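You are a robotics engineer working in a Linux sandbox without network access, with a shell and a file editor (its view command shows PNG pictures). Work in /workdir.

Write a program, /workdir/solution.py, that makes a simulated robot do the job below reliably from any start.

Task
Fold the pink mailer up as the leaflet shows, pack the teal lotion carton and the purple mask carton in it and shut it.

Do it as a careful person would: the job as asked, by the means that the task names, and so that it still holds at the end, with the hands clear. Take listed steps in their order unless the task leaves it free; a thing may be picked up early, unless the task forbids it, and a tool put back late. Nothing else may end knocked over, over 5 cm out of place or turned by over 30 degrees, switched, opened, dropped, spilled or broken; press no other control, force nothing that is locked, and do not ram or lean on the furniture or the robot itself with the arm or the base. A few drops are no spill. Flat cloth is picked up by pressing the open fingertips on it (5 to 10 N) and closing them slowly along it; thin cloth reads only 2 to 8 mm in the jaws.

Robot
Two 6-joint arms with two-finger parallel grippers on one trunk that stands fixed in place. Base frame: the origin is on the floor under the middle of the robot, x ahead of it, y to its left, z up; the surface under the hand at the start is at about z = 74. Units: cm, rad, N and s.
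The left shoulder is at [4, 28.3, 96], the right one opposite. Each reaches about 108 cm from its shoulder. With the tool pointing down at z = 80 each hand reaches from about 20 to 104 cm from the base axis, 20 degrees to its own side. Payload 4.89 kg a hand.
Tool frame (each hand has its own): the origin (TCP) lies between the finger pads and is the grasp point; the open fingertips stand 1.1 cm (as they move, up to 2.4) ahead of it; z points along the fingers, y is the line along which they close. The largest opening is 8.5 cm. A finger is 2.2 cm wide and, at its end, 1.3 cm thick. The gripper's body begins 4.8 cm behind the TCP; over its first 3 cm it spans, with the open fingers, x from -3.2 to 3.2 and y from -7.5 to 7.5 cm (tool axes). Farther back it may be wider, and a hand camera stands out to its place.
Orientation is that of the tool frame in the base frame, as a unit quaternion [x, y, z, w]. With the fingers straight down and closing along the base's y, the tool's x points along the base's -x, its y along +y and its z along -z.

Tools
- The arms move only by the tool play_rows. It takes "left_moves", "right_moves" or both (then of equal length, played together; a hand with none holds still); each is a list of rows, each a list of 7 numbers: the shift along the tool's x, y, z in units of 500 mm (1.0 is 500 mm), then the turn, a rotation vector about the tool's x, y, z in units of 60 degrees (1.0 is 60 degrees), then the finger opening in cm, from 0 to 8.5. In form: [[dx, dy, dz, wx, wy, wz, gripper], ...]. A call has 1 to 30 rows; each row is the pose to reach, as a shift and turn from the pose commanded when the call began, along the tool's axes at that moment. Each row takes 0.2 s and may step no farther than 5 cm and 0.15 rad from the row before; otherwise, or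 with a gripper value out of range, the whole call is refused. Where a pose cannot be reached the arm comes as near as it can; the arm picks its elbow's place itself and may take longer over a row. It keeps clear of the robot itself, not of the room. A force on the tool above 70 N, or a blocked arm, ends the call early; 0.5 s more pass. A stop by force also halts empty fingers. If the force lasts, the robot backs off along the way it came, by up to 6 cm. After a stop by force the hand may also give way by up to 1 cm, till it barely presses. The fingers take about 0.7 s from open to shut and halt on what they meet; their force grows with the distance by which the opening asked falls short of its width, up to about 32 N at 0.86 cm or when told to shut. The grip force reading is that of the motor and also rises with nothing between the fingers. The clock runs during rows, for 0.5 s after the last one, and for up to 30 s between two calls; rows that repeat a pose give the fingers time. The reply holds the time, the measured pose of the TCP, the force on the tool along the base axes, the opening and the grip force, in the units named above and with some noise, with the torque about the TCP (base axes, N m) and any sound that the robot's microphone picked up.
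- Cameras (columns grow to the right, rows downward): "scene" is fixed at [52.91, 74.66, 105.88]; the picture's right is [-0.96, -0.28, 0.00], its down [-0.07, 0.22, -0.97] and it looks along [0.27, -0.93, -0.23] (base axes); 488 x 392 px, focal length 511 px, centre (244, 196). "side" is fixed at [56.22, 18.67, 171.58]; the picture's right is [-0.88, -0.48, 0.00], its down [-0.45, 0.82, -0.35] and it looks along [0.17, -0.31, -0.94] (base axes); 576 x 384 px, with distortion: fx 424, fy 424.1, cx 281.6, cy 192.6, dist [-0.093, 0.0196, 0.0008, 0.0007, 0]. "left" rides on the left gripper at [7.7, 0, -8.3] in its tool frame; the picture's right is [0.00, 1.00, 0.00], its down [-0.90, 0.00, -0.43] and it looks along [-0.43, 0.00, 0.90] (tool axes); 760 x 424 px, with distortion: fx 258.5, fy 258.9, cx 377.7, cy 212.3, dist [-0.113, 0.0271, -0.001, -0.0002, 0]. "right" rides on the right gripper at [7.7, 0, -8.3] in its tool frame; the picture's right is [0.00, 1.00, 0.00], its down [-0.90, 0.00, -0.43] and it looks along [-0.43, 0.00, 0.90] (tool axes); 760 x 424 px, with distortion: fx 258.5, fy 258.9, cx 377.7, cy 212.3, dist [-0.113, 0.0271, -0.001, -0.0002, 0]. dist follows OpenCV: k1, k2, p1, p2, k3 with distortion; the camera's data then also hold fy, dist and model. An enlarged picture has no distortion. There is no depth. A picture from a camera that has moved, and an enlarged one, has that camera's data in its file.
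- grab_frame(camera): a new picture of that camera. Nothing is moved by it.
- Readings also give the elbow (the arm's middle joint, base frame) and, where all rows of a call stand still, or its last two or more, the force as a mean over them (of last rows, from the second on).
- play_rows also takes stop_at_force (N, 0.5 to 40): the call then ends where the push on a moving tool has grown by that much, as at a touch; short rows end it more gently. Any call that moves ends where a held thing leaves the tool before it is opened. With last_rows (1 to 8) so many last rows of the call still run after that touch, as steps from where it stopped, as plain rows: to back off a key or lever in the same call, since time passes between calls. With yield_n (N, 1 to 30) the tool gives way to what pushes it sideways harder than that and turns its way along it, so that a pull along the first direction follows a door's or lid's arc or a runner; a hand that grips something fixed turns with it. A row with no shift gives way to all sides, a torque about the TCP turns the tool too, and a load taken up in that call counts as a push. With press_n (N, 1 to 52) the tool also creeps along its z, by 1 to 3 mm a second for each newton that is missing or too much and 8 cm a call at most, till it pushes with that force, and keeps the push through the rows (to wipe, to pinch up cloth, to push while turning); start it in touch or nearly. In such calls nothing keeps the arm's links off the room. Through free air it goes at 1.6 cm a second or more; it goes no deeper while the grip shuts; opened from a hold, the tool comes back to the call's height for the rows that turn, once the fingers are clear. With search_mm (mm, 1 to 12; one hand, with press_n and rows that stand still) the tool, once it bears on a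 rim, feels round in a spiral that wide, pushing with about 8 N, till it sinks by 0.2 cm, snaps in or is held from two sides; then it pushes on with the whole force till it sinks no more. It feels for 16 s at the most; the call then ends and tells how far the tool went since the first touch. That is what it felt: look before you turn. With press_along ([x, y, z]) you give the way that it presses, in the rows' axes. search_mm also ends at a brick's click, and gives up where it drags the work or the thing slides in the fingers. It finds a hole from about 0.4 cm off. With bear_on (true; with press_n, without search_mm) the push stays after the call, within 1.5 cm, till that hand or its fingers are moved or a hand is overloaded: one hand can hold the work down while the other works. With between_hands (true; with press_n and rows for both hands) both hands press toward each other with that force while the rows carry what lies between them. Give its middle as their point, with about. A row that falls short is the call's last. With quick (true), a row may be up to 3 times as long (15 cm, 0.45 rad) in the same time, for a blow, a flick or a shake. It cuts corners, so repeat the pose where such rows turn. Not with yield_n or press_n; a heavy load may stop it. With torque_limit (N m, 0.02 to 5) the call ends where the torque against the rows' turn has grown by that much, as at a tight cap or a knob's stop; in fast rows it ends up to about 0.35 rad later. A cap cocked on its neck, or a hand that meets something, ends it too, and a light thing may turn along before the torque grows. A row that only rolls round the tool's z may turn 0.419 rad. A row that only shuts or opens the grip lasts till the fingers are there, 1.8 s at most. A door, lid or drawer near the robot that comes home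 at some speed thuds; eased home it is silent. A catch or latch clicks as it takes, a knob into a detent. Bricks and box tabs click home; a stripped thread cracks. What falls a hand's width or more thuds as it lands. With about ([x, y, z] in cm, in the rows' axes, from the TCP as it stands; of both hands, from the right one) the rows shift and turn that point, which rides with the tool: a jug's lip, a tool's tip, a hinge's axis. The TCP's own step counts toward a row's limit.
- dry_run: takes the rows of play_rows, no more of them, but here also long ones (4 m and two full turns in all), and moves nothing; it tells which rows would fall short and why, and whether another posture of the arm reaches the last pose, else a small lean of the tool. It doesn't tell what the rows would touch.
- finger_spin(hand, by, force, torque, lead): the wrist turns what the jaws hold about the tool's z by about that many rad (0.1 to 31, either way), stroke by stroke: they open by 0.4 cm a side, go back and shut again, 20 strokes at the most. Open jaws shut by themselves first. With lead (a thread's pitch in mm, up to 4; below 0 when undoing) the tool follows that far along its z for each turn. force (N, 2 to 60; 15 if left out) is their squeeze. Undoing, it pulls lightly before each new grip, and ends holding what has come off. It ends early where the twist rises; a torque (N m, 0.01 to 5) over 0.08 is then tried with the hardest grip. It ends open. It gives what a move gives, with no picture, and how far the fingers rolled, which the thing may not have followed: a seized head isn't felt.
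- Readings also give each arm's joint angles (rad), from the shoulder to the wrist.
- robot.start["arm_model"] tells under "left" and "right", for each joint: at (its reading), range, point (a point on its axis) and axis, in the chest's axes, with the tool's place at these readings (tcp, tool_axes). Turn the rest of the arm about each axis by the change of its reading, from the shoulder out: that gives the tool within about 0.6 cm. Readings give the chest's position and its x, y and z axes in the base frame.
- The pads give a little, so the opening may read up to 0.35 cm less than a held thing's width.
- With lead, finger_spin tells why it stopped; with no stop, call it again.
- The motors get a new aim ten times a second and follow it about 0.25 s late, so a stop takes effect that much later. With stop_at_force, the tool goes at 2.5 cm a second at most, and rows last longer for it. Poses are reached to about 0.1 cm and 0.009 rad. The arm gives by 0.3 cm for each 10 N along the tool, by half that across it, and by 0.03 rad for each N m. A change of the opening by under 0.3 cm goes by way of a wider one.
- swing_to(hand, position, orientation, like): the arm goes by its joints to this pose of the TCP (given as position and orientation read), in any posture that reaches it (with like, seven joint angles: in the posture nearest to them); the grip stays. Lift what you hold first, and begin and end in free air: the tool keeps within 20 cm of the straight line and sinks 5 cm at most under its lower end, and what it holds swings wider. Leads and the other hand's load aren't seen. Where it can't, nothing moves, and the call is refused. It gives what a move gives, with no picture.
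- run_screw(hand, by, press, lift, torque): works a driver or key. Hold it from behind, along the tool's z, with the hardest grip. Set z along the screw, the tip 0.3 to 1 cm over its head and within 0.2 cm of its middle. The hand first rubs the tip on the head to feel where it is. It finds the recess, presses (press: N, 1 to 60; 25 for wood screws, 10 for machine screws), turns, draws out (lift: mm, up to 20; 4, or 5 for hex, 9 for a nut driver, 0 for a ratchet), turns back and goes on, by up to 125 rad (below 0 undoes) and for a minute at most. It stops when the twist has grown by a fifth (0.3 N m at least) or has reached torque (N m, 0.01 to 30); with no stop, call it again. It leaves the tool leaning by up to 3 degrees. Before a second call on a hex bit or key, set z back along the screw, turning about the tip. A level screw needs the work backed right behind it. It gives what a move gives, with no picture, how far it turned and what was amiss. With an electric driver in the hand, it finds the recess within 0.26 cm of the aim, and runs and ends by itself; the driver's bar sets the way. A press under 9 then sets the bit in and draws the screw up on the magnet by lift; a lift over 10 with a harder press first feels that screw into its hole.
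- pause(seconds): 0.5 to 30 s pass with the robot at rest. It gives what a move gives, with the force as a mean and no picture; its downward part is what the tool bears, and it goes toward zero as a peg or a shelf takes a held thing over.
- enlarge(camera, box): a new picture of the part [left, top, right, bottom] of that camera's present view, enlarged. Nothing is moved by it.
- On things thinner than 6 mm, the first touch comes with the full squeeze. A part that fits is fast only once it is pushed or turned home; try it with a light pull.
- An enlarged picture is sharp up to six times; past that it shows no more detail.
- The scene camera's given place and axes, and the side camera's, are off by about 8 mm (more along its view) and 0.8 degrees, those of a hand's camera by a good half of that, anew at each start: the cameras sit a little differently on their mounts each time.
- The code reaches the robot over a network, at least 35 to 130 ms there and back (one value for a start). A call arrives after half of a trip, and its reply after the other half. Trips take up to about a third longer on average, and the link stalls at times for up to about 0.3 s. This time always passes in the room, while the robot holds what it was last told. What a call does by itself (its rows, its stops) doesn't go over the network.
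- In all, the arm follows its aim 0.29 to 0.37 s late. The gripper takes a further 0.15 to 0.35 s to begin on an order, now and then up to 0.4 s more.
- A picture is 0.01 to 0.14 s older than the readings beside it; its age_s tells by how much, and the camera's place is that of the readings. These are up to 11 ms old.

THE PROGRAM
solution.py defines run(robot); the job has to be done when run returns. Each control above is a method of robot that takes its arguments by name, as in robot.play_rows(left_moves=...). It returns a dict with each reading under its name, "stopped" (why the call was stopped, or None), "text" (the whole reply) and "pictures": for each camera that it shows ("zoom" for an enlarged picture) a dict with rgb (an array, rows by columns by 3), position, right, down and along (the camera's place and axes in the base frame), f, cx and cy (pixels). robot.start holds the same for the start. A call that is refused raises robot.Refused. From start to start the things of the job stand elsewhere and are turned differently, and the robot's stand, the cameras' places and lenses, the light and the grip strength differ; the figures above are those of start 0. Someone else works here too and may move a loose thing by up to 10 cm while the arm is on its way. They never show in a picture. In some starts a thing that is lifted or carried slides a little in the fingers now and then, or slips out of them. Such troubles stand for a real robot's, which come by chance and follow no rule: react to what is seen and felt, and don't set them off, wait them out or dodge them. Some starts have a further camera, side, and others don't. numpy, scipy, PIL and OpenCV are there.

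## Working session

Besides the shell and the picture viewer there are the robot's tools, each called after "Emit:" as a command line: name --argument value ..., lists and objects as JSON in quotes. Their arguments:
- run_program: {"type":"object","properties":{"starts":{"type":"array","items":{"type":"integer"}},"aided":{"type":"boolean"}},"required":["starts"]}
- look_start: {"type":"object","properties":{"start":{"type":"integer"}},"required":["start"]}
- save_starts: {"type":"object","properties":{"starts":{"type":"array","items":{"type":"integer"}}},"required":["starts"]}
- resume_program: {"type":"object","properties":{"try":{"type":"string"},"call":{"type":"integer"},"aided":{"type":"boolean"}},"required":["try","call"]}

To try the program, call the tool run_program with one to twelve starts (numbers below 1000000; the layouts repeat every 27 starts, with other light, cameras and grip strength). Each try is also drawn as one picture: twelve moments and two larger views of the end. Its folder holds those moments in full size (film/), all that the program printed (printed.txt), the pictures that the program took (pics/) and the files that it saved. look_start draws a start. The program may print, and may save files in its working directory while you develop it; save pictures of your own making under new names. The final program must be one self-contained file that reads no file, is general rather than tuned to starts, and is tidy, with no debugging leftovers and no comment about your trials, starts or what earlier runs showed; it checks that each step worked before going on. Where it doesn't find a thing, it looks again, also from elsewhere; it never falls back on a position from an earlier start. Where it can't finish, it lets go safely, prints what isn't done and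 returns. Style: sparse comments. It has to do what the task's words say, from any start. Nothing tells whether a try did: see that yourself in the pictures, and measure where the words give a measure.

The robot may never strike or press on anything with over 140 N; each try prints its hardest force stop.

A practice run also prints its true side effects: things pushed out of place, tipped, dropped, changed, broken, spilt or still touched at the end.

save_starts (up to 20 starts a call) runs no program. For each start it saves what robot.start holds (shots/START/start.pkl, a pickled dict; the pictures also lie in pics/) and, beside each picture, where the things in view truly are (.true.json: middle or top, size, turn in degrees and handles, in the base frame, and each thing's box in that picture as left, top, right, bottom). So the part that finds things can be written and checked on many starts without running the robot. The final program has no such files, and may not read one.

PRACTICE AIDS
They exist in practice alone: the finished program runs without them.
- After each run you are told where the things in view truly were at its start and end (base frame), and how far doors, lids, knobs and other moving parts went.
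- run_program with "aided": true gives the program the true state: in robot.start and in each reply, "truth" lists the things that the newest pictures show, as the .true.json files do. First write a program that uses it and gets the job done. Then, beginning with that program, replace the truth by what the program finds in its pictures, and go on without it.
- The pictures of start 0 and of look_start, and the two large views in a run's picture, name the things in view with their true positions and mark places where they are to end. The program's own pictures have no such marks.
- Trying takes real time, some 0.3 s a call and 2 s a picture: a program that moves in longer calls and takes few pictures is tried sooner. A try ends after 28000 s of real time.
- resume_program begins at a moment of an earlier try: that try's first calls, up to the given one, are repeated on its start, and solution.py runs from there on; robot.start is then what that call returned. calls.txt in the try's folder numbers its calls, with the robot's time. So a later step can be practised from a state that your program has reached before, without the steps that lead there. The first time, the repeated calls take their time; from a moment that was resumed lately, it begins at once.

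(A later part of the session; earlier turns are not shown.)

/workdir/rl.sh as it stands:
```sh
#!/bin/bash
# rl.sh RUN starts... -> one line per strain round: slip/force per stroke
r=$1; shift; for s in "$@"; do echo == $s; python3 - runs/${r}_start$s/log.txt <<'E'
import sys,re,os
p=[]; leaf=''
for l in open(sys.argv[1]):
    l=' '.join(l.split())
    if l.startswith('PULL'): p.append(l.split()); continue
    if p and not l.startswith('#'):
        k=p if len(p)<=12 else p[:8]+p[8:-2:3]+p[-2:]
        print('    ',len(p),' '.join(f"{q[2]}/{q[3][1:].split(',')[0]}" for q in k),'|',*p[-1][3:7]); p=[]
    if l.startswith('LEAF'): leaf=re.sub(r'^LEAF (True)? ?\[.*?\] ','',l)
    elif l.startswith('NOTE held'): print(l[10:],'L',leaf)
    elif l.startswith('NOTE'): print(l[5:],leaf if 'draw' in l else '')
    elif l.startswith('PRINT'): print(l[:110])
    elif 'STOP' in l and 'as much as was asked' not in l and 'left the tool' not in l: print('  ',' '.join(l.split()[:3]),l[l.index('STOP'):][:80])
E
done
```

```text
start 41: the program crashed; ended at 327 s after 331 calls; force stops 0; side effects: care box right inner is still touched; care leaflet is still touched; picture: runs/066_start41/film.png
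truly, at the start (base frame, cm): pink mailer middle [81.2, 16.7, 74.2], turned 159.0 degrees; teal lotion carton middle [88.4, 36.0, 74.9], turned -43.0 degrees; pink mailer inside top [81.1, 16.3, 74.3], turned 159.0 degrees; purple mask carton middle [98.8, -16.2, 74.9], turned -4.0 degrees; pink mailer right front ear middle [73.9, 28.0, 74.2], turned to -0.0 degrees (shut 90.0, open 0.0); pink mailer right inner wall middle [63.8, 23.2, 74.2], turned to -0.0 degrees (shut 90.0, open 0.0); pink mailer right wall top middle [66.9, 22.1, 74.2], turned to -0.0 degrees (shut 90.0, open 0.0); pink mailer right outer wall middle [70.0, 20.9, 74.2], turned to -0.0 degrees (shut 90.0, open 0.0); pink mailer front wall middle [84.1, 24.4, 74.2], turned to -0.2 degrees (shut 90.0, open 0.0); pink mailer right back ear middle [68.3, 12.9, 74.2], turned to 0.1 degrees (shut 90.0, open 0.0); clamp bar middle [83.0, 59.8, 75.4], turned 0.0 degrees; clamp bar middle [83.0, 64.0, 75.4], turned 0.0 degrees; pink mailer back wall middle [78.3, 9.0, 74.2], turned to 0.3 degrees (shut 90.0, open 0.0); pink mailer right lid wing middle [66.2, 5.0, 74.2], turned to 0.1 degrees (shut 90.0, open 0.0); bar rest middle [83.0, 64.0, 74.5], turned 0.0 degrees
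truly, at the end (base frame, cm): pink mailer middle [76.1, 26.6, 74.3], turned 156.0 degrees; teal lotion carton middle [86.3, 41.3, 74.9], turned -52.0 degrees; pink mailer inside top [75.9, 26.2, 74.5], turned 156.0 degrees; purple mask carton middle [99.8, -19.6, 74.9], turned 0.0 degrees; pink mailer right inner wall middle [62.1, 32.8, 77.7], turned to 90.6 degrees (shut 90.0, open 0.0); pink mailer right wall top middle [62.1, 32.8, 74.7], turned to 3.8 degrees (shut 90.0, open 0.0); pink mailer right outer wall middle [65.2, 31.4, 74.6], turned to 0.8 degrees (shut 90.0, open 0.0); pink mailer right front ear middle [69.5, 38.3, 74.5], turned to 0.0 degrees (shut 90.0, open 0.0); pink mailer left lid wing middle [78.5, 7.7, 74.2], turned to 0.9 degrees (shut 90.0, open 0.0); pink mailer right back ear middle [63.0, 23.6, 74.5], turned to 0.1 degrees (shut 90.0, open 0.0); pink mailer left back ear middle [82.6, 14.8, 74.2], turned to 0.6 degrees (shut 90.0, open 0.0); pink mailer front wall middle [79.4, 34.0, 74.3], turned to 0.1 degrees (shut 90.0, open 0.0); pink mailer left inner wall middle [93.0, 19.0, 74.4], turned to 4.1 degrees (shut 90.0, open 0.0); mailer leaflet middle [103.8, 12.6, 87.4], turned -114.0 degrees; pink mailer left wall top middle [90.0, 20.3, 74.1], turned to 1.2 degrees (shut 90.0, open 0.0); pink mailer left outer wall middle [86.9, 21.7, 74.2], turned to 0.2 degrees (shut 90.0, open 0.0)
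truly, parts that move: pink mailer right front ear turns from 90 (shut) to 0 (open) degrees: -0 at the start, -0.7 to 1.4 on the way, 0 at the end; pink mailer right inner wall turns from 90 (shut) to 0 (open) degrees: -0 at the start, -0 to 102.4 on the way, 90.6 at the end; pink mailer right wall top turns from 90 (shut) to 0 (open) degrees: -0 at the start, -1.3 to 11.9 on the way, 3.8 at the end; pink mailer right outer wall turns from 90 (shut) to 0 (open) degrees: -0 at the start, -2.6 to 5.2 on the way, 0.8 at the end; pink mailer front wall turns from 90 (shut) to 0 (open) degrees: -0.2 at the start, -1 to 1.4 on the way, 0.1 at the end; pink mailer right back ear turns from 90 (shut) to 0 (open) degrees: 0.1 at the start, 0 to 0.6 on the way, 0.1 at the end; pink mailer back wall turns from 90 (shut) to 0 (open) degrees: 0.3 at the start, -1 to 1.1 on the way, 0 at the end; pink mailer right lid wing turns from 90 (shut) to 0 (open) degrees: 0.1 at the start, 0.1 to 0.5 on the way, 0.1 at the end
call limit

start 13: the program crashed; ended at 424 s after 149 calls; force stops 0; side effects: care box is still touched; care box front is still touched; care leaflet is still touched; picture: runs/066_start13/film.png
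truly, at the start (base frame, cm): pink mailer middle [77.7, 0.1, 74.2], turned -127.0 degrees; teal lotion carton middle [69.3, 29.1, 74.9], turned -63.0 degrees; pink mailer inside top [78.0, -0.1, 74.4], turned -127.0 degrees; purple mask carton middle [77.3, -27.7, 74.9], turned -30.0 degrees; pink mailer left front ear middle [77.7, 13.6, 74.2], turned to -0.0 degrees (shut 90.0, open 0.0); clamp bar middle [73.0, 54.8, 75.4], turned 0.0 degrees; teal colour bowl middle [65.3, -43.0, 76.6], turned 20.0 degrees; tint tray middle [67.5, -69.0, 76.6], turned -90.0 degrees; pink mailer front wall middle [71.1, 5.1, 74.2], turned to 0.1 degrees (shut 90.0, open 0.0); clamp bar middle [73.0, 59.0, 75.4], turned 0.0 degrees; bar rest middle [73.0, 59.0, 74.5], turned 0.0 degrees; pink mailer left wall top middle [86.9, 12.3, 74.2], turned to 0.2 degrees (shut 90.0, open 0.0); pink mailer left inner wall middle [88.9, 14.9, 74.2], turned to 0.4 degrees (shut 90.0, open 0.0); pink mailer left outer wall middle [84.8, 9.6, 74.2], turned to -0.7 degrees (shut 90.0, open 0.0)
truly, at the end (base frame, cm): pink mailer middle [61.8, 4.0, 74.6], turned -137.0 degrees; teal lotion carton middle [69.3, 29.1, 74.9], turned -63.0 degrees; pink mailer inside top [62.0, 3.7, 74.7], turned -137.0 degrees; purple mask carton middle [77.6, -32.0, 74.9], turned 2.0 degrees; pink mailer front wall middle [58.5, 7.5, 77.8], turned to 93.8 degrees (shut 90.0, open 0.0); pink mailer left lid wing middle [80.1, -1.1, 74.3], turned to -0.7 degrees (shut 90.0, open 0.0); pink mailer tuck flap middle [78.0, -13.5, 74.4], turned to 0.4 degrees (shut 90.0, open 0.0); pink mailer lid middle [72.8, -7.9, 74.3], turned to 1.0 degrees (shut 90.0, open 0.0); pink mailer right front ear middle [50.6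, 0.2, 77.7], turned to 0.3 degrees (shut 90.0, open 0.0); pink mailer left front ear middle [66.4, 14.9, 77.8], turned to -0.0 degrees (shut 90.0, open 0.0); pink mailer right outer wall middle [53.0, -4.1, 74.5], turned to -0.7 degrees (shut 90.0, open 0.0); pink mailer back wall middle [67.4, -2.0, 74.3], turned to 2.3 degrees (shut 90.0, open 0.0); pink mailer left outer wall middle [70.5, 12.1, 74.6], turned to -0.2 degrees (shut 90.0, open 0.0); pink mailer left back ear middle [75.1, 5.5, 74.3], turned to -0.0 degrees (shut 90.0, open 0.0); pink mailer right wall top middle [50.6, -6.4, 74.5], turned to 0.0 degrees (shut 90.0, open 0.0); pink mailer right back ear middle [59.4, -9.2, 74.3], turned to 0.6 degrees (shut 90.0, open 0.0)
truly, parts that move: pink mailer left front ear turns from 90 (shut) to 0 (open) degrees: -0 at the start, -0 to -0 on the way, -0 at the end; pink mailer front wall turns from 90 (shut) to 0 (open) degrees: 0.1 at the start, -0.1 to 100 on the way, 93.8 at the end; pink mailer left wall top turns from 90 (shut) to 0 (open) degrees: 0.2 at the start, 0.1 to 0.9 on the way, 0.2 at the end; pink mailer left inner wall turns from 90 (shut) to 0 (open) degrees: 0.4 at the start, 0 to 1.2 on the way, 0.4 at the end; pink mailer left outer wall turns from 90 (shut) to 0 (open) degrees: -0.7 at the start, -2.7 to 0.7 on the way, -0.2 at the end; pink mailer right inner wall turns from 90 (shut) to 0 (open) degrees: 0.1 at the start, 0 to 0.1 on the way, 0 at the end; pink mailer right wall top turns from 90 (shut) to 0 (open) degrees: 0.2 at the start, 0 to 0.2 on the way, 0 at the end; pink mailer right outer wall turns from 90 (shut) to 0 (open) degrees: -0.2 at the start, -1.1 to 0.4 on the way, -0.7 at the end
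free the blank from the leaflet: the card is not between the fingers
free the blank from the leaflet: something lies on the blank
call limit

start 40: the program crashed; ended at 431 s after 162 calls; force stops 0; side effects: care box is still touched; care box front is still touched; care leaflet is still touched; picture: runs/066_start40/film.png
truly, at the start (base frame, cm): pink mailer middle [77.7, 0.2, 74.2], turned -127.0 degrees; teal lotion carton middle [69.3, 29.1, 74.9], turned -63.0 degrees; pink mailer inside top [78.0, -0.1, 74.4], turned -127.0 degrees; purple mask carton middle [77.3, -27.7, 74.9], turned -30.0 degrees; pink mailer left front ear middle [77.8, 13.6, 74.2], turned to -0.0 degrees (shut 90.0, open 0.0); pink mailer right inner wall middle [66.4, -14.6, 74.2], turned to 0.1 degrees (shut 90.0, open 0.0); pink mailer right wall top middle [68.4, -12.0, 74.2], turned to 0.2 degrees (shut 90.0, open 0.0); pink mailer front wall middle [71.2, 5.1, 74.2], turned to 0.0 degrees (shut 90.0, open 0.0); pink mailer right front ear middle [64.7, -3.5, 74.2], turned to 0.2 degrees (shut 90.0, open 0.0); pink mailer right outer wall middle [70.5, -9.3, 74.2], turned to -0.1 degrees (shut 90.0, open 0.0); teal colour bowl middle [65.3, -43.0, 76.6], turned 20.0 degrees; pink mailer left outer wall middle [84.9, 9.6, 74.2], turned to -0.7 degrees (shut 90.0, open 0.0); pink mailer left wall top middle [86.9, 12.3, 74.2], turned to 0.2 degrees (shut 90.0, open 0.0); pink mailer left inner wall middle [88.9, 15.0, 74.2], turned to 0.4 degrees (shut 90.0, open 0.0); pink mailer right back ear middle [77.6, -13.3, 74.3], turned to -0.0 degrees (shut 90.0, open 0.0); clamp bar middle [73.0, 54.8, 75.4], turned 0.0 degrees
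truly, at the end (base frame, cm): pink mailer middle [61.0, 3.2, 74.8], turned -133.0 degrees; teal lotion carton middle [69.3, 29.1, 74.9], turned -63.0 degrees; pink mailer inside top [61.3, 2.9, 74.9], turned -133.0 degrees; purple mask carton middle [77.6, -32.0, 74.9], turned 0.0 degrees; pink mailer front wall middle [57.4, 6.5, 78.1], turned to 91.4 degrees (shut 90.0, open 0.0); pink mailer left lid wing middle [79.7, -0.6, 74.3], turned to -0.7 degrees (shut 90.0, open 0.0); pink mailer left front ear middle [64.8, 14.4, 78.0], turned to 0.1 degrees (shut 90.0, open 0.0); pink mailer lid middle [72.9, -7.9, 74.3], turned to 2.0 degrees (shut 90.0, open 0.0); pink mailer tuck flap middle [78.5, -13.1, 74.4], turned to 0.6 degrees (shut 90.0, open 0.0); pink mailer left outer wall middle [69.1, 11.9, 74.8], turned to -0.4 degrees (shut 90.0, open 0.0); pink mailer right front ear middle [50.1, -1.4, 78.0], turned to 0.3 degrees (shut 90.0, open 0.0); pink mailer left back ear middle [74.2, 5.6, 74.4], turned to -0.0 degrees (shut 90.0, open 0.0); pink mailer back wall middle [67.0, -2.4, 74.3], turned to 2.4 degrees (shut 90.0, open 0.0); pink mailer left wall top middle [71.4, 14.4, 74.8], turned to 0.2 degrees (shut 90.0, open 0.0); pink mailer right outer wall middle [52.9, -5.5, 74.7], turned to -0.5 degrees (shut 90.0, open 0.0); pink mailer left inner wall middle [73.7, 16.8, 74.8], turned to 0.4 degrees (shut 90.0, open 0.0)
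truly, parts that move: pink mailer left front ear turns from 90 (shut) to 0 (open) degrees: -0 at the start, -0 to 0.2 on the way, 0.1 at the end; pink mailer right inner wall turns from 90 (shut) to 0 (open) degrees: 0.1 at the start, 0 to 0.1 on the way, 0 at the end; pink mailer right wall top turns from 90 (shut) to 0 (open) degrees: 0.2 at the start, 0 to 0.2 on the way, 0 at the end; pink mailer front wall turns from 90 (shut) to 0 (open) degrees: 0 at the start, -0.8 to 99.8 on the way, 91.4 at the end; pink mailer right front ear turns from 90 (shut) to 0 (open) degrees: 0.2 at the start, 0.2 to 0.5 on the way, 0.3 at the end; pink mailer right outer wall turns from 90 (shut) to 0 (open) degrees: -0.1 at the start, -1.1 to 0.3 on the way, -0.5 at the end; pink mailer left outer wall turns from 90 (shut) to 0 (open) degrees: -0.7 at the start, -1.6 to 0.6 on the way, -0.4 at the end; pink mailer left wall top turns from 90 (shut) to 0 (open) degrees: 0.2 at the start, 0.2 to 0.8 on the way, 0.2 at the end
free the blank from the leaflet: the card is not between the fingers
free the blank from the leaflet: something lies on the blank
call limit

start 17: the program crashed; ended at 420 s after 130 calls; force stops 0; side effects: care box front is still touched; picture: runs/066_start17/film.png
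truly, at the start (base frame, cm): pink mailer middle [79.0, 14.4, 74.3], turned -81.0 degrees; teal lotion carton middle [70.0, 39.8, 74.9], turned -93.0 degrees; pink mailer inside top [79.4, 14.5, 74.4], turned -81.0 degrees; purple mask carton middle [67.3, -12.7, 74.9], turned -46.0 degrees; pink mailer left inner wall middle [76.1, 32.8, 74.3], turned to -0.0 degrees (shut 90.0, open 0.0); pink mailer left front ear middle [69.4, 23.8, 74.2], turned to -0.0 degrees (shut 90.0, open 0.0); pink mailer left wall top middle [76.6, 29.5, 74.3], turned to -0.1 degrees (shut 90.0, open 0.0); clamp bar middle [78.0, 59.8, 75.4], turned 0.0 degrees; pink mailer right front ear middle [72.6, 2.5, 74.2], turned to 0.1 degrees (shut 90.0, open 0.0); pink mailer left outer wall middle [77.1, 26.2, 74.3], turned to -0.4 degrees (shut 90.0, open 0.0); clamp bar middle [78.0, 64.0, 75.4], turned 0.0 degrees; bar rest middle [78.0, 64.0, 74.5], turned 0.0 degrees; clamp bar middle [78.0, 68.2, 75.4], turned 0.0 degrees; pink mailer front wall middle [70.9, 13.1, 74.2], turned to 0.0 degrees (shut 90.0, open 0.0); pink mailer right inner wall middle [81.8, -4.0, 74.2], turned to -0.0 degrees (shut 90.0, open 0.0); pink mailer right wall top middle [81.3, -0.7, 74.2], turned to -0.0 degrees (shut 90.0, open 0.0)
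truly, at the end (base frame, cm): pink mailer middle [63.0, 11.5, 74.2], turned -66.0 degrees; teal lotion carton middle [70.1, 44.0, 74.9], turned -180.0 degrees; pink mailer inside top [63.4, 11.6, 74.4], turned -66.0 degrees; purple mask carton middle [70.0, -26.0, 74.9], turned 0.0 degrees; pink mailer front wall middle [58.7, 9.6, 77.2], turned to 98.3 degrees (shut 90.0, open 0.0); pink mailer right front ear middle [63.1, -0.3, 77.1], turned to 0.3 degrees (shut 90.0, open 0.0); pink mailer right outer wall middle [67.8, 0.6, 74.2], turned to 0.3 degrees (shut 90.0, open 0.0); pink mailer left front ear middle [54.3, 19.4, 77.2], turned to 0.2 degrees (shut 90.0, open 0.0); pink mailer back wall middle [70.5, 14.8, 74.2], turned to 0.3 degrees (shut 90.0, open 0.0); pink mailer left outer wall middle [58.2, 22.4, 74.2], turned to -0.5 degrees (shut 90.0, open 0.0); pink mailer right wall top middle [69.2, -2.5, 74.2], turned to 0.1 degrees (shut 90.0, open 0.0); pink mailer right back ear middle [74.7, 4.9, 74.2], turned to 0.3 degrees (shut 90.0, open 0.0); pink mailer left wall top middle [56.8, 25.5, 74.2], turned to -0.1 degrees (shut 90.0, open 0.0); pink mailer right inner wall middle [70.6, -5.5, 74.2], turned to 0.3 degrees (shut 90.0, open 0.0); pink mailer left back ear middle [66.0, 24.6, 74.3], turned to 0.2 degrees (shut 90.0, open 0.0); pink mailer left lid wing middle [73.8, 27.2, 74.3], turned to -0.0 degrees (shut 90.0, open 0.0)
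truly, parts that move: pink mailer left inner wall turns from 90 (shut) to 0 (open) degrees: -0 at the start, -0.1 to -0 on the way, -0.1 at the end; pink mailer left front ear turns from 90 (shut) to 0 (open) degrees: -0 at the start, -0 to 0.3 on the way, 0.2 at the end; pink mailer left wall top turns from 90 (shut) to 0 (open) degrees: -0.1 at the start, -0.1 to -0 on the way, -0.1 at the end; pink mailer right front ear turns from 90 (shut) to 0 (open) degrees: 0.1 at the start, 0.1 to 0.4 on the way, 0.3 at the end; pink mailer left outer wall turns from 90 (shut) to 0 (open) degrees: -0.4 at the start, -1.3 to 0.5 on the way, -0.5 at the end; pink mailer front wall turns from 90 (shut) to 0 (open) degrees: 0 at the start, 0 to 99.6 on the way, 98.3 at the end; pink mailer right inner wall turns from 90 (shut) to 0 (open) degrees: -0 at the start, -0 to 0.5 on the way, 0.3 at the end; pink mailer right wall top turns from 90 (shut) to 0 (open) degrees: -0 at the start, -0 to 0.3 on the way, 0.1 at the end
call limit

start 18: the program crashed; ended at 428 s after 114 calls; force stops 0; side effects: care box left inner is still touched; care leaflet is still touched; picture: runs/066_start18/film.png
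truly, at the start (base frame, cm): pink mailer middle [79.7, -14.8, 74.3], turned -17.0 degrees; teal lotion carton middle [72.8, 18.6, 74.9], turned -29.0 degrees; pink mailer inside top [79.8, -14.4, 74.4], turned -17.0 degrees; purple mask carton middle [70.1, -33.6, 74.9], turned -5.0 degrees; pink mailer left lid wing middle [75.0, 3.6, 74.5], turned to -0.0 degrees (shut 90.0, open 0.0); pink mailer left inner wall middle [61.9, -9.4, 74.3], turned to -0.0 degrees (shut 90.0, open 0.0); pink mailer left back ear middle [71.8, -4.0, 74.4], turned to -0.0 degrees (shut 90.0, open 0.0); pink mailer left wall top middle [65.1, -10.4, 74.3], turned to -0.0 degrees (shut 90.0, open 0.0); teal colour bowl middle [65.3, -48.0, 76.6], turned 20.0 degrees; pink mailer left front ear middle [67.1, -19.4, 74.2], turned to 0.0 degrees (shut 90.0, open 0.0); pink mailer left outer wall middle [68.3, -11.4, 74.3], turned to -0.0 degrees (shut 90.0, open 0.0); pink mailer front wall middle [77.3, -22.6, 74.2], turned to 0.6 degrees (shut 90.0, open 0.0); pink mailer lid middle [84.4, 0.7, 74.5], turned to -0.0 degrees (shut 90.0, open 0.0); pink mailer tuck flap middle [86.7, 8.0, 74.5], turned to -0.0 degrees (shut 90.0, open 0.0); pink mailer back wall middle [82.1, -7.0, 74.4], turned to -0.4 degrees (shut 90.0, open 0.0); pink colour bowl middle [82.3, -49.0, 76.6], turned -20.0 degrees
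truly, at the end (base frame, cm): pink mailer middle [68.6, -14.1, 74.6], turned -12.0 degrees; teal lotion carton middle [72.8, 18.6, 74.9], turned -29.0 degrees; pink mailer inside top [68.7, -13.7, 74.7], turned -12.0 degrees; purple mask carton middle [70.1, -33.6, 74.9], turned -5.0 degrees; pink mailer left inner wall middle [53.5, -10.8, 78.1], turned to 86.0 degrees (shut 90.0, open 0.0); pink mailer left wall top middle [53.7, -10.8, 75.1], turned to 4.6 degrees (shut 90.0, open 0.0); pink mailer right inner wall middle [86.8, -18.1, 74.4], turned to 4.0 degrees (shut 90.0, open 0.0); pink mailer left outer wall middle [57.0, -11.6, 74.9], turned to 0.4 degrees (shut 90.0, open 0.0); pink mailer right wall top middle [83.6, -17.4, 74.2], turned to 1.0 degrees (shut 90.0, open 0.0); pink mailer right outer wall middle [80.2, -16.7, 74.3], turned to 0.3 degrees (shut 90.0, open 0.0); pink mailer left back ear middle [59.9, -3.9, 74.9], turned to 0.0 degrees (shut 90.0, open 0.0); pink mailer right back ear middle [80.8, -8.5, 74.3], turned to -0.0 degrees (shut 90.0, open 0.0); pink mailer left front ear middle [56.4, -19.7, 74.9], turned to 0.7 degrees (shut 90.0, open 0.0); pink mailer right front ear middle [77.4, -24.3, 74.3], turned to 0.8 degrees (shut 90.0, open 0.0); pink mailer right lid wing middle [81.8, -0.4, 74.3], turned to 0.3 degrees (shut 90.0, open 0.0); pink mailer left lid wing middle [62.4, 3.9, 74.9], turned to 0.1 degrees (shut 90.0, open 0.0)
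truly, parts that move: pink mailer left lid wing turns from 90 (shut) to 0 (open) degrees: -0 at the start, -0 to 0.1 on the way, 0.1 at the end; pink mailer left inner wall turns from 90 (shut) to 0 (open) degrees: -0 at the start, -0 to 97 on the way, 86 at the end; pink mailer left back ear turns from 90 (shut) to 0 (open) degrees: -0 at the start, -0 to -0 on the way, 0 at the end; pink mailer left wall top turns from 90 (shut) to 0 (open) degrees: -0 at the start, -0 to 15.6 on the way, 4.6 at the end; pink mailer left front ear turns from 90 (shut) to 0 (open) degrees: 0 at the start, 0 to 1.4 on the way, 0.7 at the end; pink mailer left outer wall turns from 90 (shut) to 0 (open) degrees: -0 at the start, -0.2 to 2.4 on the way, 0.4 at the end; pink mailer front wall turns from 90 (shut) to 0 (open) degrees: 0.6 at the start, 0.6 to 1.3 on the way, 0.8 at the end; pink mailer lid turns from 90 (shut) to 0 (open) degrees: -0 at the start, -0.4 to 1.7 on the way, -0.3 at the end
call limit

start 22: the program crashed; ended at 420 s after 276 calls; force stops 0; side effects: care box front is still touched; picture: runs/066_start22/film.png
truly, at the start (base frame, cm): pink mailer middle [75.5, 1.2, 74.2], turned -69.0 degrees; teal lotion carton middle [72.1, 31.4, 74.9], turned 124.0 degrees; pink mailer inside top [75.9, 1.3, 74.4], turned -69.0 degrees; purple mask carton middle [84.4, -27.0, 74.9], turned 89.0 degrees; pink mailer left inner wall middle [69.0, 18.6, 74.1], turned to -0.0 degrees (shut 90.0, open 0.0); pink mailer right front ear middle [71.7, -11.7, 74.4], turned to -0.0 degrees (shut 90.0, open 0.0); pink mailer left wall top middle [70.1, 15.5, 74.1], turned to 0.0 degrees (shut 90.0, open 0.0); clamp bar middle [73.0, 44.8,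 75.4], turned 0.0 degrees; pink mailer left front ear middle [64.2, 8.4, 74.2], turned to 0.7 degrees (shut 90.0, open 0.0); pink mailer left outer wall middle [71.3, 12.3, 74.1], turned to 0.7 degrees (shut 90.0, open 0.0); clamp bar middle [73.0, 49.0, 75.4], turned 0.0 degrees; pink mailer front wall middle [67.9, -1.7, 74.2], turned to -0.0 degrees (shut 90.0, open 0.0); bar rest middle [73.0, 49.0, 74.5], turned 0.0 degrees; pink mailer right wall top middle [80.9, -13.2, 74.3], turned to -0.0 degrees (shut 90.0, open 0.0); pink mailer right inner wall middle [82.0, -16.2, 74.2], turned to -0.0 degrees (shut 90.0, open 0.0); pink mailer right outer wall middle [79.7, -10.0, 74.3], turned to -1.3 degrees (shut 90.0, open 0.0)
truly, at the end (base frame, cm): pink mailer middle [64.5, -4.9, 74.3], turned -61.0 degrees; teal lotion carton middle [72.1, 31.4, 74.9], turned 124.0 degrees; pink mailer inside top [64.9, -4.7, 74.4], turned -61.0 degrees; purple mask carton middle [78.0, -29.9, 74.9], turned -180.0 degrees; pink mailer front wall middle [60.0, -7.3, 77.3], turned to 89.7 degrees (shut 90.0, open 0.0); pink mailer left front ear middle [54.8, 2.1, 77.0], turned to 0.6 degrees (shut 90.0, open 0.0); pink mailer right front ear middle [65.2, -16.7, 77.3], turned to 0.5 degrees (shut 90.0, open 0.0); pink mailer left outer wall middle [58.8, 5.6, 74.2], turned to 0.8 degrees (shut 90.0, open 0.0); pink mailer back wall middle [71.7, -0.9, 74.3], turned to 0.1 degrees (shut 90.0, open 0.0); pink mailer right outer wall middle [70.2, -15.3, 74.4], turned to -0.7 degrees (shut 90.0, open 0.0); pink mailer left wall top middle [57.2, 8.5, 74.2], turned to 0.1 degrees (shut 90.0, open 0.0); pink mailer left back ear middle [66.4, 8.4, 74.2], turned to 1.0 degrees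 (shut 90.0, open 0.0); pink mailer right wall top middle [71.9, -18.3, 74.4], turned to 0.0 degrees (shut 90.0, open 0.0); pink mailer right back ear middle [76.8, -10.4, 74.4], turned to -0.0 degrees (shut 90.0, open 0.0); pink mailer left inner wall middle [55.6, 11.4, 74.2], turned to 0.3 degrees (shut 90.0, open 0.0); pink mailer right inner wall middle [73.5, -21.2, 74.4], turned to 0.1 degrees (shut 90.0, open 0.0)
truly, parts that move: pink mailer left inner wall turns from 90 (shut) to 0 (open) degrees: -0 at the start, -0 to 1.1 on the way, 0.3 at the end; pink mailer right front ear turns from 90 (shut) to 0 (open) degrees: -0 at the start, -0 to 0.9 on the way, 0.5 at the end; pink mailer left wall top turns from 90 (shut) to 0 (open) degrees: 0 at the start, -1 to 0.5 on the way, 0.1 at the end; pink mailer left front ear turns from 90 (shut) to 0 (open) degrees: 0.7 at the start, 0.6 to 1.1 on the way, 0.6 at the end; pink mailer left outer wall turns from 90 (shut) to 0 (open) degrees: 0.7 at the start, -0.4 to 1.2 on the way, 0.8 at the end; pink mailer front wall turns from 90 (shut) to 0 (open) degrees: -0 at the start, -0 to 100.1 on the way, 89.7 at the end; pink mailer right wall top turns from 90 (shut) to 0 (open) degrees: -0 at the start, -0.6 to 0.8 on the way, 0 at the end; pink mailer right inner wall turns from 90 (shut) to 0 (open) degrees: -0 at the start, -0.6 to 1.2 on the way, 0.1 at the end
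free the blank from the leaflet: the card is not between the fingers
call limit

start 49: the program ran to its end; ended at 246 s after 144 calls; force stops 0; side effects: none; picture: runs/066_start49/film.png
truly, at the start (base frame, cm): pink mailer middle [75.1, 1.2, 74.2], turned -69.0 degrees; teal lotion carton middle [72.1, 31.4, 74.9], turned 124.0 degrees; pink mailer inside top [75.4, 1.4, 74.4], turned -69.0 degrees; purple mask carton middle [84.4, -27.0, 74.9], turned 89.0 degrees; clamp bar middle [73.0, 44.8, 75.4], turned 0.0 degrees; clamp bar middle [73.0, 49.0, 75.4], turned 0.0 degrees; bar rest middle [73.0, 49.0, 74.5], turned 0.0 degrees; pink mailer left inner wall middle [68.5, 18.6, 74.2], turned to -0.0 degrees (shut 90.0, open 0.0); teal colour bowl middle [65.3, -53.0, 76.6], turned 20.0 degrees; clamp bar middle [73.0, 53.2, 75.4], turned 0.0 degrees; pink mailer right front ear middle [71.3, -11.6, 74.4], turned to -0.0 degrees (shut 90.0, open 0.0); pink mailer left wall top middle [69.7, 15.6, 74.2], turned to 0.0 degrees (shut 90.0, open 0.0); pink mailer left outer wall middle [70.9, 12.4, 74.1], turned to 0.7 degrees (shut 90.0, open 0.0); pink mailer left back ear middle [78.8, 14.1, 74.2], turned to 0.9 degrees (shut 90.0, open 0.0); pink mailer right inner wall middle [81.6, -16.1, 74.2], turned to -0.0 degrees (shut 90.0, open 0.0); pink mailer right wall top middle [80.4, -13.1, 74.3], turned to -0.0 degrees (shut 90.0, open 0.0)
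truly, at the end (base frame, cm): pink mailer middle [85.7, 2.9, 74.3], turned -60.0 degrees; teal lotion carton middle [72.1, 31.4, 74.9], turned 124.0 degrees; pink mailer inside top [86.1, 3.1, 74.4], turned -60.0 degrees; purple mask carton middle [79.1, -30.0, 74.9], turned 0.0 degrees; clamp bar middle [73.0, 44.8, 75.4], turned 0.0 degrees; teal colour bowl middle [65.3, -53.0, 76.6], turned 20.0 degrees; pink mailer left inner wall middle [76.3, 18.9, 74.2], turned to 0.3 degrees (shut 90.0, open 0.0); clamp bar middle [73.0, 49.0, 75.4], turned 0.0 degrees; bar rest middle [73.0, 49.0, 74.5], turned 0.0 degrees; pink mailer left wall top middle [78.0, 16.0, 74.1], turned to 0.0 degrees (shut 90.0, open 0.0); pink mailer left front ear middle [73.3, 8.0, 74.2], turned to 1.0 degrees (shut 90.0, open 0.0); clamp bar middle [73.0, 53.2, 75.4], turned 0.0 degrees; pink mailer left outer wall middle [79.7, 13.1, 74.1], turned to 0.7 degrees (shut 90.0, open 0.0)
truly, parts that move: pink mailer left inner wall turns from 90 (shut) to 0 (open) degrees: -0 at the start, -0 to 1.1 on the way, 0.3 at the end; pink mailer right front ear turns from 90 (shut) to 0 (open) degrees: -0 at the start, -2.8 to 0.9 on the way, -0.8 at the end; pink mailer left wall top turns from 90 (shut) to 0 (open) degrees: 0 at the start, -1 to 0.5 on the way, 0 at the end; pink mailer left outer wall turns from 90 (shut) to 0 (open) degrees: 0.7 at the start, -0 to 0.8 on the way, 0.7 at the end; pink mailer left back ear turns from 90 (shut) to 0 (open) degrees: 0.9 at the start, 0.7 to 2 on the way, 0.8 at the end; pink mailer right inner wall turns from 90 (shut) to 0 (open) degrees: -0 at the start, -0.4 to 1.1 on the way, 0 at the end; pink mailer right wall top turns from 90 (shut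) to 0 (open) degrees: -0 at the start, -0.6 to 0.7 on the way, -0.2 at the end; pink mailer left front ear turns from 90 (shut) to 0 (open) degrees: 0.7 at the start, 0.7 to 1.1 on the way, 1 at the end
free the blank from the leaflet: the mailer is not found in the shape expected
fold the back wall up: the mailer is not found in the shape expected
Stopped: the mailer is not found in the shape expected. Not done: fold the back wall up.

start 0: the program ran to its end; ended at 358 s after 204 calls; force stops 0; side effects: none; picture: runs/066_start0/film.png
truly, at the start (base frame, cm): pink mailer middle [77.7, -6.1, 74.3], turned -59.0 degrees; teal lotion carton middle [76.9, 20.4, 74.9], turned -165.0 degrees; pink mailer inside top [78.0, -5.9, 74.4], turned -59.0 degrees; purple mask carton middle [69.4, -35.1, 74.9], turned -21.0 degrees; pink mailer left inner wall middle [68.1, 9.8, 74.1], turned to 0.0 degrees (shut 90.0, open 0.0); pink mailer left wall top middle [69.8, 6.9, 74.1], turned to 0.1 degrees (shut 90.0, open 0.0); pink mailer right front ear middle [76.4, -19.5, 74.4], turned to -0.0 degrees (shut 90.0, open 0.0); pink mailer left outer wall middle [71.5, 4.0, 74.1], turned to 0.7 degrees (shut 90.0, open 0.0); pink mailer front wall middle [70.7, -10.4, 74.3], turned to 0.0 degrees (shut 90.0, open 0.0); pink mailer left front ear middle [65.2, -1.1, 74.2], turned to 0.9 degrees (shut 90.0, open 0.0); pink mailer left back ear middle [79.0, 7.2, 74.2], turned to 0.9 degrees (shut 90.0, open 0.0); teal colour bowl middle [70.3, -53.0, 76.6], turned 20.0 degrees; pink mailer right outer wall middle [83.9, -16.3, 74.4], turned to -0.6 degrees (shut 90.0, open 0.0); pink mailer right wall top middle [85.6, -19.2, 74.4], turned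 to -0.2 degrees (shut 90.0, open 0.0); pink mailer right inner wall middle [87.3, -22.0, 74.4], turned to -0.1 degrees (shut 90.0, open 0.0); clamp bar middle [78.0, 44.8, 75.4], turned 0.0 degrees
truly, at the end (base frame, cm): pink mailer middle [73.5, -0.1, 74.2], turned 87.0 degrees; teal lotion carton middle [76.2, 28.1, 74.9], turned -180.0 degrees; pink mailer inside top [73.1, 0.0, 74.3], turned 87.0 degrees; purple mask carton middle [69.7, -40.0, 74.9], turned 0.0 degrees; pink mailer left lid wing middle [67.3, -9.7, 85.2], turned to 0.7 degrees (shut 90.0, open 0.0); pink mailer right lid wing middle [68.5, 10.2, 85.2], turned to 0.4 degrees (shut 90.0, open 0.0); pink mailer left back ear middle [67.1, -10.4, 77.0], turned to -12.8 degrees (shut 90.0, open 0.0); pink mailer right back ear middle [68.3, 10.9, 77.0], turned to -12.8 degrees (shut 90.0, open 0.0); pink mailer tuck flap middle [67.7, 0.3, 92.9], turned to 1.1 degrees (shut 90.0, open 0.0); pink mailer left inner wall middle [72.4, -18.6, 74.2], turned to 0.1 degrees (shut 90.0, open 0.0); pink mailer left wall top middle [72.6, -15.3, 74.2], turned to 1.3 degrees (shut 90.0, open 0.0); pink mailer right inner wall middle [74.5, 18.5, 74.2], turned to 0.1 degrees (shut 90.0, open 0.0); pink mailer lid middle [67.9, 0.3, 85.2], turned to 0.7 degrees (shut 90.0, open 0.0); pink mailer left outer wall middle [72.8, -11.9, 74.2], turned to -0.0 degrees (shut 90.0, open 0.0); pink mailer right wall top middle [74.3, 15.2, 74.2], turned to -0.0 degrees (shut 90.0, open 0.0); pink mailer right outer wall middle [74.1, 11.8, 74.2], turned to 0.1 degrees (shut 90.0, open 0.0)
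truly, parts that move: pink mailer left inner wall turns from 90 (shut) to 0 (open) degrees: 0 at the start, 0 to 0.2 on the way, 0.1 at the end; pink mailer left wall top turns from 90 (shut) to 0 (open) degrees: 0.1 at the start, -0.2 to 1.3 on the way, 1.3 at the end; pink mailer right front ear turns from 90 (shut) to 0 (open) degrees: -0 at the start, -0 to 0.4 on the way, 0.4 at the end; pink mailer left outer wall turns from 90 (shut) to 0 (open) degrees: 0.7 at the start, -0.4 to 0.8 on the way, -0 at the end; pink mailer front wall turns from 90 (shut) to 0 (open) degrees: 0 at the start, 0 to 99.9 on the way, 15.6 at the end; pink mailer left front ear turns from 90 (shut) to 0 (open) degrees: 0.9 at the start, 0.7 to 0.9 on the way, 0.7 at the end; pink mailer left back ear turns from 90 (shut) to 0 (open) degrees: 0.9 at the start, -27.8 to 0.9 on the way, -12.8 at the end; pink mailer right outer wall turns from 90 (shut) to 0 (open) degrees: -0.6 at the start, -1.8 to 0.2 on the way, 0.1 at the end
The mailer is folded, packed and shut.

start 23: the program crashed; ended at 420 s after 253 calls; force stops 0; side effects: none; picture: runs/066_start23/film.png
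truly, at the start (base frame, cm): pink mailer middle [80.5, 20.6, 74.3], turned -137.0 degrees; teal lotion carton middle [70.3, 46.1, 74.9], turned 68.0 degrees; pink mailer inside top [80.8, 20.3, 74.5], turned -137.0 degrees; purple mask carton middle [67.7, -4.5, 74.9], turned -128.0 degrees; clamp bar middle [73.0, 54.8, 75.4], turned 0.0 degrees; pink mailer right inner wall middle [66.8, 8.0, 74.2], turned to 0.1 degrees (shut 90.0, open 0.0); clamp bar middle [73.0, 59.0, 75.4], turned 0.0 degrees; bar rest middle [73.0, 59.0, 74.5], turned 0.0 degrees; pink mailer right wall top middle [69.2, 10.2, 74.2], turned to 0.1 degrees (shut 90.0, open 0.0); pink mailer front wall middle [75.0, 26.6, 74.3], turned to 0.0 degrees (shut 90.0, open 0.0); clamp bar middle [73.0, 63.2, 75.4], turned 0.0 degrees; pink mailer right front ear middle [67.1, 19.2, 74.2], turned to 1.1 degrees (shut 90.0, open 0.0); pink mailer right outer wall middle [71.7, 12.5, 74.2], turned to 1.0 degrees (shut 90.0, open 0.0); pink mailer left front ear middle [82.9, 33.8, 74.5], turned to -0.0 degrees (shut 90.0, open 0.0); pink mailer right back ear middle [78.0, 7.3, 74.2], turned to 1.2 degrees (shut 90.0, open 0.0); pink mailer right lid wing middle [84.2, 1.9, 74.2], turned to 0.7 degrees (shut 90.0, open 0.0)
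truly, at the end (base frame, cm): pink mailer middle [70.9, 6.3, 74.2], turned 130.0 degrees; teal lotion carton middle [67.1, 50.9, 74.9], turned -6.0 degrees; pink mailer inside top [70.6, 6.0, 74.3], turned 130.0 degrees; purple mask carton middle [72.9, -26.0, 74.9], turned 179.0 degrees; pink mailer front wall middle [77.1, 11.5, 74.9], turned to 14.8 degrees (shut 90.0, open 0.0); pink mailer tuck flap middle [52.6, -9.1, 74.2], turned to 0.7 degrees (shut 90.0, open 0.0); pink mailer lid middle [58.4, -4.1, 74.2], turned to 0.4 degrees (shut 90.0, open 0.0); pink mailer right front ear middle [70.1, 19.7, 74.9], turned to 1.1 degrees (shut 90.0, open 0.0); pink mailer left lid wing middle [64.8, -11.7, 74.2], turned to 0.6 degrees (shut 90.0, open 0.0); pink mailer back wall middle [64.6, 1.0, 74.2], turned to -0.8 degrees (shut 90.0, open 0.0); pink mailer left front ear middle [83.9, 3.2, 74.9], turned to 0.8 degrees (shut 90.0, open 0.0); pink mailer right outer wall middle [63.2, 15.4, 74.2], turned to 0.1 degrees (shut 90.0, open 0.0); pink mailer right lid wing middle [52.0, 3.5, 74.2], turned to 1.0 degrees (shut 90.0, open 0.0); pink mailer left back ear middle [71.6, -7.1, 74.2], turned to 0.9 degrees (shut 90.0, open 0.0); pink mailer right wall top middle [61.0, 18.0, 74.2], turned to -0.1 degrees (shut 90.0, open 0.0); pink mailer left outer wall middle [78.5, -2.8, 74.2], turned to -0.0 degrees (shut 90.0, open 0.0)
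truly, parts that move: pink mailer right inner wall turns from 90 (shut) to 0 (open) degrees: 0.1 at the start, -0.1 to 0.2 on the way, -0.1 at the end; pink mailer right wall top turns from 90 (shut) to 0 (open) degrees: 0.1 at the start, -0.1 to 0.7 on the way, -0.1 at the end; pink mailer front wall turns from 90 (shut) to 0 (open) degrees: 0 at the start, 0 to 99.8 on the way, 14.8 at the end; pink mailer right front ear turns from 90 (shut) to 0 (open) degrees: 1.1 at the start, 0.3 to 1.5 on the way, 1.1 at the end; pink mailer right outer wall turns from 90 (shut) to 0 (open) degrees: 1 at the start, -0.8 to 1.5 on the way, 0.1 at the end; pink mailer left front ear turns from 90 (shut) to 0 (open) degrees: -0 at the start, -0 to 0.8 on the way, 0.8 at the end; pink mailer right back ear turns from 90 (shut) to 0 (open) degrees: 1.2 at the start, 0.1 to 1.5 on the way, 0.8 at the end; pink mailer right lid wing turns from 90 (shut) to 0 (open) degrees: 0.7 at the start, -0.3 to 1 on the way, 1 at the end
call limit
```

```bash
cd /workdir; ./rl.sh 066 4 14 31 41 | cut -c1-215 | awk '/^==/{n=0} n++<22'
```

```text
== 4
draw left inner 4.1 [0. 0.] [92.63 -15.94] -88.8 [-7.5 3.2]
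draw left inner -0.5 [ 0.05 -0.01] [87.00 -15.63] -86.3 [-7.3 4.7]
left t 59 [56. -3.] [2.5 0. ] skew 22 [-1.7 32.6] str 56 L [88.48 -16.03] -85.8 [-7.4 5.3]
regrip 
creep 
     13 0:0.2/19 0:0.5/32 0:0.7/37 0:1.2/36 0:1.8/32 0:2.2/33 0:2.5/36 0:2.7/40 0:2.9/43 0:3.9/46 0:4.7/36 | P36,-36,-4,23 g1.96 M0.1 A3
left t 125 [52. 2.] [-1.5 -0. ] skew 21 [-1.7 33.9] str 38 L [84.83 -16.54] -87.3 [-8. 4.]
     12 -8:0.3/18 -9:1.2/22 -9:1.6/31 -9:1.7/36 -17:2.0/33 -25:2.5/30 -33:3.0/30 -34:3.2/34 -26:3.3/36 -34:4.3/22 -26:4.8/31 -20:4.4/43 | P43,-45,3,12 g0.39 M-1.7 A-4
left t 156 [51. 3.] [-3.7 -0.1] skew -25 [ 3.3 34.6] str 38 L [81.59 -14.84] -131.9 [-1.5 2.8]
regrip 
     17 8:0.3/18 10:0.8/27 10:1.3/31 10:1.4/35 18:1.7/34 26:2.1/31 34:2.6/30 35:2.8/34 27:3.0/36 19:4.1/30 27:4.1/37 19:3.8/42 21:3.8/38 | P38,-38,-3,4 g0.32 M1.2 A4
left t 204 [52. -0.] [0.5 0. ] skew 1 [-3.3 37.4] str 38 L [87.06 -13.74] -105.6 [-7. -0.3]
regrip 
lever -3.7 11 
     5 0:0.6/13 0:1.0/24 0:1.1/29 0:1.3/33 0:1.4/38 | P38,-34,5,14 g0.38 M0.9 A-8
left t 237 [54. 3.] [-2.4 -0. ] skew 1 [-2. 37.4] str 38 L [88.77 -12.78] -105.0 [-5.7 -0.3]
lever -3.7 15 
     6 0:0.6/13 0:1.0/24 0:1.3/26 0:1.4/31 0:1.6/36 0:1.7/37 | P37,-34,6,14 g0.37 M1.1 A-8
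left t 264 [54. 4.] [-2.5 -0.4] skew 1 [-2. 37.4] str 38 L [89.13 -11.84] -103.8 [-5.7 -0.3]
lever -3.7 19 
     5 0:0.8/9 0:1.4/17 0:1.9/27 0:1.9/34 0:2.1/36 | P36,-32,9,12 g0.41 M1.1 A-12
== 14
draw right inner 1.7 [0. 0.] [99.33 12.44] -98.5 [0.3 3.7]
draw right inner 1.1 [0. 0.] [96.98 12.14] -99.0 [0.1 4.6]
draw right inner -1.9 [0. 0.] [93.48 11.82] -99.2 [-0. 5.]
left t 77 [66. 20.] [ 1.3 -0.2] skew 14 [-1.9 32.1] str 56 L [96.21 9.12] -101.4 [-0. 5.5]
regrip 
     11 -1:0.4/16 -1:0.7/29 -1:0.9/40 -9:1.7/31 -17:2.7/30 -25:3.7/28 -26:4.2/35 -18:4.5/43 -26:5.2/43 -18:5.9/45 -12:6.4/49 | P49,-42,1,15 g0.30 M-1.6 A-6
left t 122 [53. 25.] [-3.1 -0.2] skew -16 [ 3.4 35.4] str 56 L [86.07 7.93] -130.2 [5.3 1.9]
regrip 
     12 1:0.4/15 1:0.9/26 1:1.3/33 1:1.6/39 9:1.9/39 17:2.4/41 25:3.0/41 26:3.9/35 18:3.9/48 10:4.0/52 2:4.2/52 -2:4.1/55 | P55,-52,1,19 g0.44 M1.2 A1
left t 166 [56. 23.] [-0. 0.1] skew 21 [-3.6 35. ] str 56 L [89.27 9.33] -92.5 [-2.6 2.3]
     10 -4:0.6/13 -4:1.1/22 -4:1.8/29 -4:2.4/34 -4:2.9/36 -4:3.3/37 -4:3.9/34 -12:4.8/30 -20:5.5/33 -28:6.2/37 | P37,-38,-1,13 g0.39 M0.8 A4
left t 200 [48. 24.] [ 2. -0.6] skew -1 [ 2. 35.4] str 56 L [81.79 12.60] -113.9 [2.2 1.7]
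     13 0:0.4/17 0:0.7/29 0:1.1/37 0:1.3/40 8:1.6/39 15:2.1/41 7:2.8/39 -1:3.1/48 -9:3.3/51 3:3.7/53 11:3.9/53 | P53,-53,-7,17 g0.39 M0.6 A3
left t 240 [50. 26.] [ 3.7 -0.2] skew 28 [-3.3 34.6] str 56 L [84.60 13.18] -87.3 [-4.2 2.8]
regrip 
     11 -8:0.5/14 -13:1.1/23 -13:1.7/27 -13:2.1/35 -13:2.4/39 -21:2.8/38 -29:3.4/40 -37:4.0/38 -38:4.7/39 -30:5.0/45 -22:4.6/59 | P59,-58,-0,19 g0.36 M-2.1 A-0
left t 285 [45. 32.] [ 0. -0.] skew 1 [-4.6 37.2] str 56 L [77.77 13.39] -116.2 [-5.9 -0.2]
regrip 
lever -1.3 11 
     9 0:0.8/10 0:1.2/21 0:1.7/31 0:1.9/35 0:2.1/39 0:2.2/43 0:2.5/47 0:2.7/51 0:2.7/52 | P52,-48,9,15 g0.73 M1.1 A-13
left t 329 [63. 35.] [-2.8 -0.5] skew 1 [-2.7 37.5] str 52 L [95.46 14.78] -115.5 [-3.8 -0.4]
== 31
draw left inner 4.2 [0. 0.] [92.71 -16.08] -88.5 [-7.8 3.3]
draw left inner -0.0 [0.05 0. ] [87.79 -15.80] -85.0 [-7.4 4.8]
left t 61 [56. -4.] [ 2.9 -0. ] skew 22 [-1.7 32.6] str 56 L [88.98 -16.34] -84.4 [-7.6 5.2]
regrip 
creep 
     12 0:0.3/18 0:0.4/33 0:0.6/38 0:1.5/31 0:1.9/32 0:2.1/35 0:2.4/38 0:2.7/40 0:3.0/42 0:3.3/46 0:3.5/48 0:4.3/40 | P40,-41,-3,22 g1.88 M0.1 A2
left t 112 [53. 1.] [-2. -0.1] skew 18 [-1.8 33.9] str 40 L [85.30 -16.76] -88.6 [-7.8 3.9]
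     13 -7:0.5/14 -7:1.2/21 -7:1.6/33 -7:1.9/35 -7:2.1/37 -15:2.4/35 -23:2.8/34 -31:3.3/32 -32:3.6/37 -24:4.9/35 -18:4.8/42 | P42,-45,2,16 g0.47 M-1.7 A-4
left t 148 [51. 2.] [-3.7 -0.2] skew -24 [ 3.3 34.7] str 40 L [81.83 -15.31] -130.0 [-1.1 2.7]
regrip 
     12 8:0.3/18 9:1.0/24 9:1.3/33 9:1.5/38 17:1.8/35 25:2.3/32 33:2.8/32 34:3.4/30 26:4.0/32 34:4.3/35 26:4.2/42 20:3.9/45 | P45,-47,-4,14 g0.55 M1.6 A5
left t 189 [52. -1.] [ 1.5 -0.3] skew 21 [-3.6 35. ] str 40 L [87.43 -15.06] -87.3 [-7.9 2.3]
regrip 
     12 -5:0.4/17 -5:0.9/26 -5:1.5/31 -5:1.8/35 -13:2.3/32 -21:2.7/33 -29:3.3/31 -30:3.5/37 -22:4.2/28 -30:5.3/24 -22:5.1/41 -16:4.9/42 | P42,-45,4,15 g0.46 M-1.7 A-4
left t 230 [51. 2.] [-1.8 -0.5] skew -28 [ 3.2 34.3] str 40 L [82.71 -12.80] -135.4 [0.2 3.1]
regrip 
     13 8:0.4/15 13:1.1/22 13:1.9/24 13:2.1/35 13:2.2/39 21:2.5/35 29:3.0/34 37:3.4/33 38:3.9/32 30:5.2/34 24:5.5/29 | P29,-30,-1,10 g1.86 M1.0 A4
left t 273 [51. 1.] [ 0.4 -0.9] skew 1 [-3.3 37.4] str 30 L [86.64 -11.87] -106.3 [-5.8 -0.3]
regrip 
lever -2.5 11 
     4 0:0.6/13 0:1.0/24 0:1.2/27 0:1.3/29 | P29,-25,4,15 g0.41 M0.7 A-7
== 41
draw right inner 1.8 [0. 0.] [99.44 12.55] -98.8 [0.4 3.7]
draw right inner 0.5 [0. 0.] [96.35 12.34] -99.8 [0.2 4.7]
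draw right inner -2.0 [0.04 0.01] [93.19 12.04] -99.5 [0.2 5.1]
left t 74 [66. 20.] [ 1.6 -0.3] skew 11 [-1.9 31.9] str 56 L [96.41 10.04] -103.4 [0.1 5.6]
regrip 
     13 0:0.6/12 0:0.9/26 0:1.2/35 0:1.7/36 0:2.2/36 0:2.5/39 -8:3.2/33 -16:4.0/35 -23:4.9/34 -15:6.9/43 -9:7.1/52 | P52,-46,2,17 g0.82 M-1.8 A-6
left t 116 [52. 25.] [-3.4 -0.3] skew -15 [ 3.5 35.5] str 52 L [86.01 8.87] -129.2 [6.1 1.8]
regrip 
     11 0:0.5/14 0:1.1/23 0:1.5/31 0:2.0/36 0:2.1/41 8:2.4/40 16:2.9/41 24:3.7/36 16:4.0/44 24:4.4/45 16:4.5/50 | P50,-51,-2,17 g0.77 M1.9 A3
left t 156 [56. 23.] [ 1.9 -0. ] skew 17 [-2.4 35. ] str 50 L [89.12 11.23] -97.9 [-1.2 2.6]
regrip 
     10 -3:0.5/15 -3:1.0/24 -3:1.4/32 -3:1.9/36 -3:2.2/39 -11:2.7/36 -19:3.3/38 -27:4.4/32 -28:5.1/35 -20:5.3/45 | P45,-45,1,18 g0.49 M-1.4 A-2
left t 194 [49. 28.] [-0.7 -0.6] skew 0 [ 2. 35.9] str 50 L [81.95 12.82] -114.6 [2.9 1.2]
regrip 
     9 0:0.5/15 0:0.8/27 0:1.3/34 0:1.4/41 8:1.8/38 14:2.3/41 6:3.3/32 14:3.6/42 6:3.8/47 | P47,-47,-5,18 g0.60 M1.5 A4
left t 231 [52. 27.] [ 3.7 -0.1] skew 30 [-3.1 34.5] str 50 L [86.53 13.94] -86.0 [-3.8 3. ]
regrip 
     16 -8:0.5/15 -15:1.3/20 -15:1.8/29 -15:2.2/37 -15:2.4/41 -23:2.9/36 -31:3.3/42 -39:3.9/39 -40:5.1/31 -32:4.9/50 -24:4.6/51 -26:4.6/48 | P48,-51,5,12 g0.59 M-1.9 A-5
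left t 281 [45. 32.] [-0.2 0. ] skew 1 [-4.6 37.2] str 48 L [77.60 13.48] -116.2 [-6.2 -0.1]
regrip 
lever -1.6 11 
```

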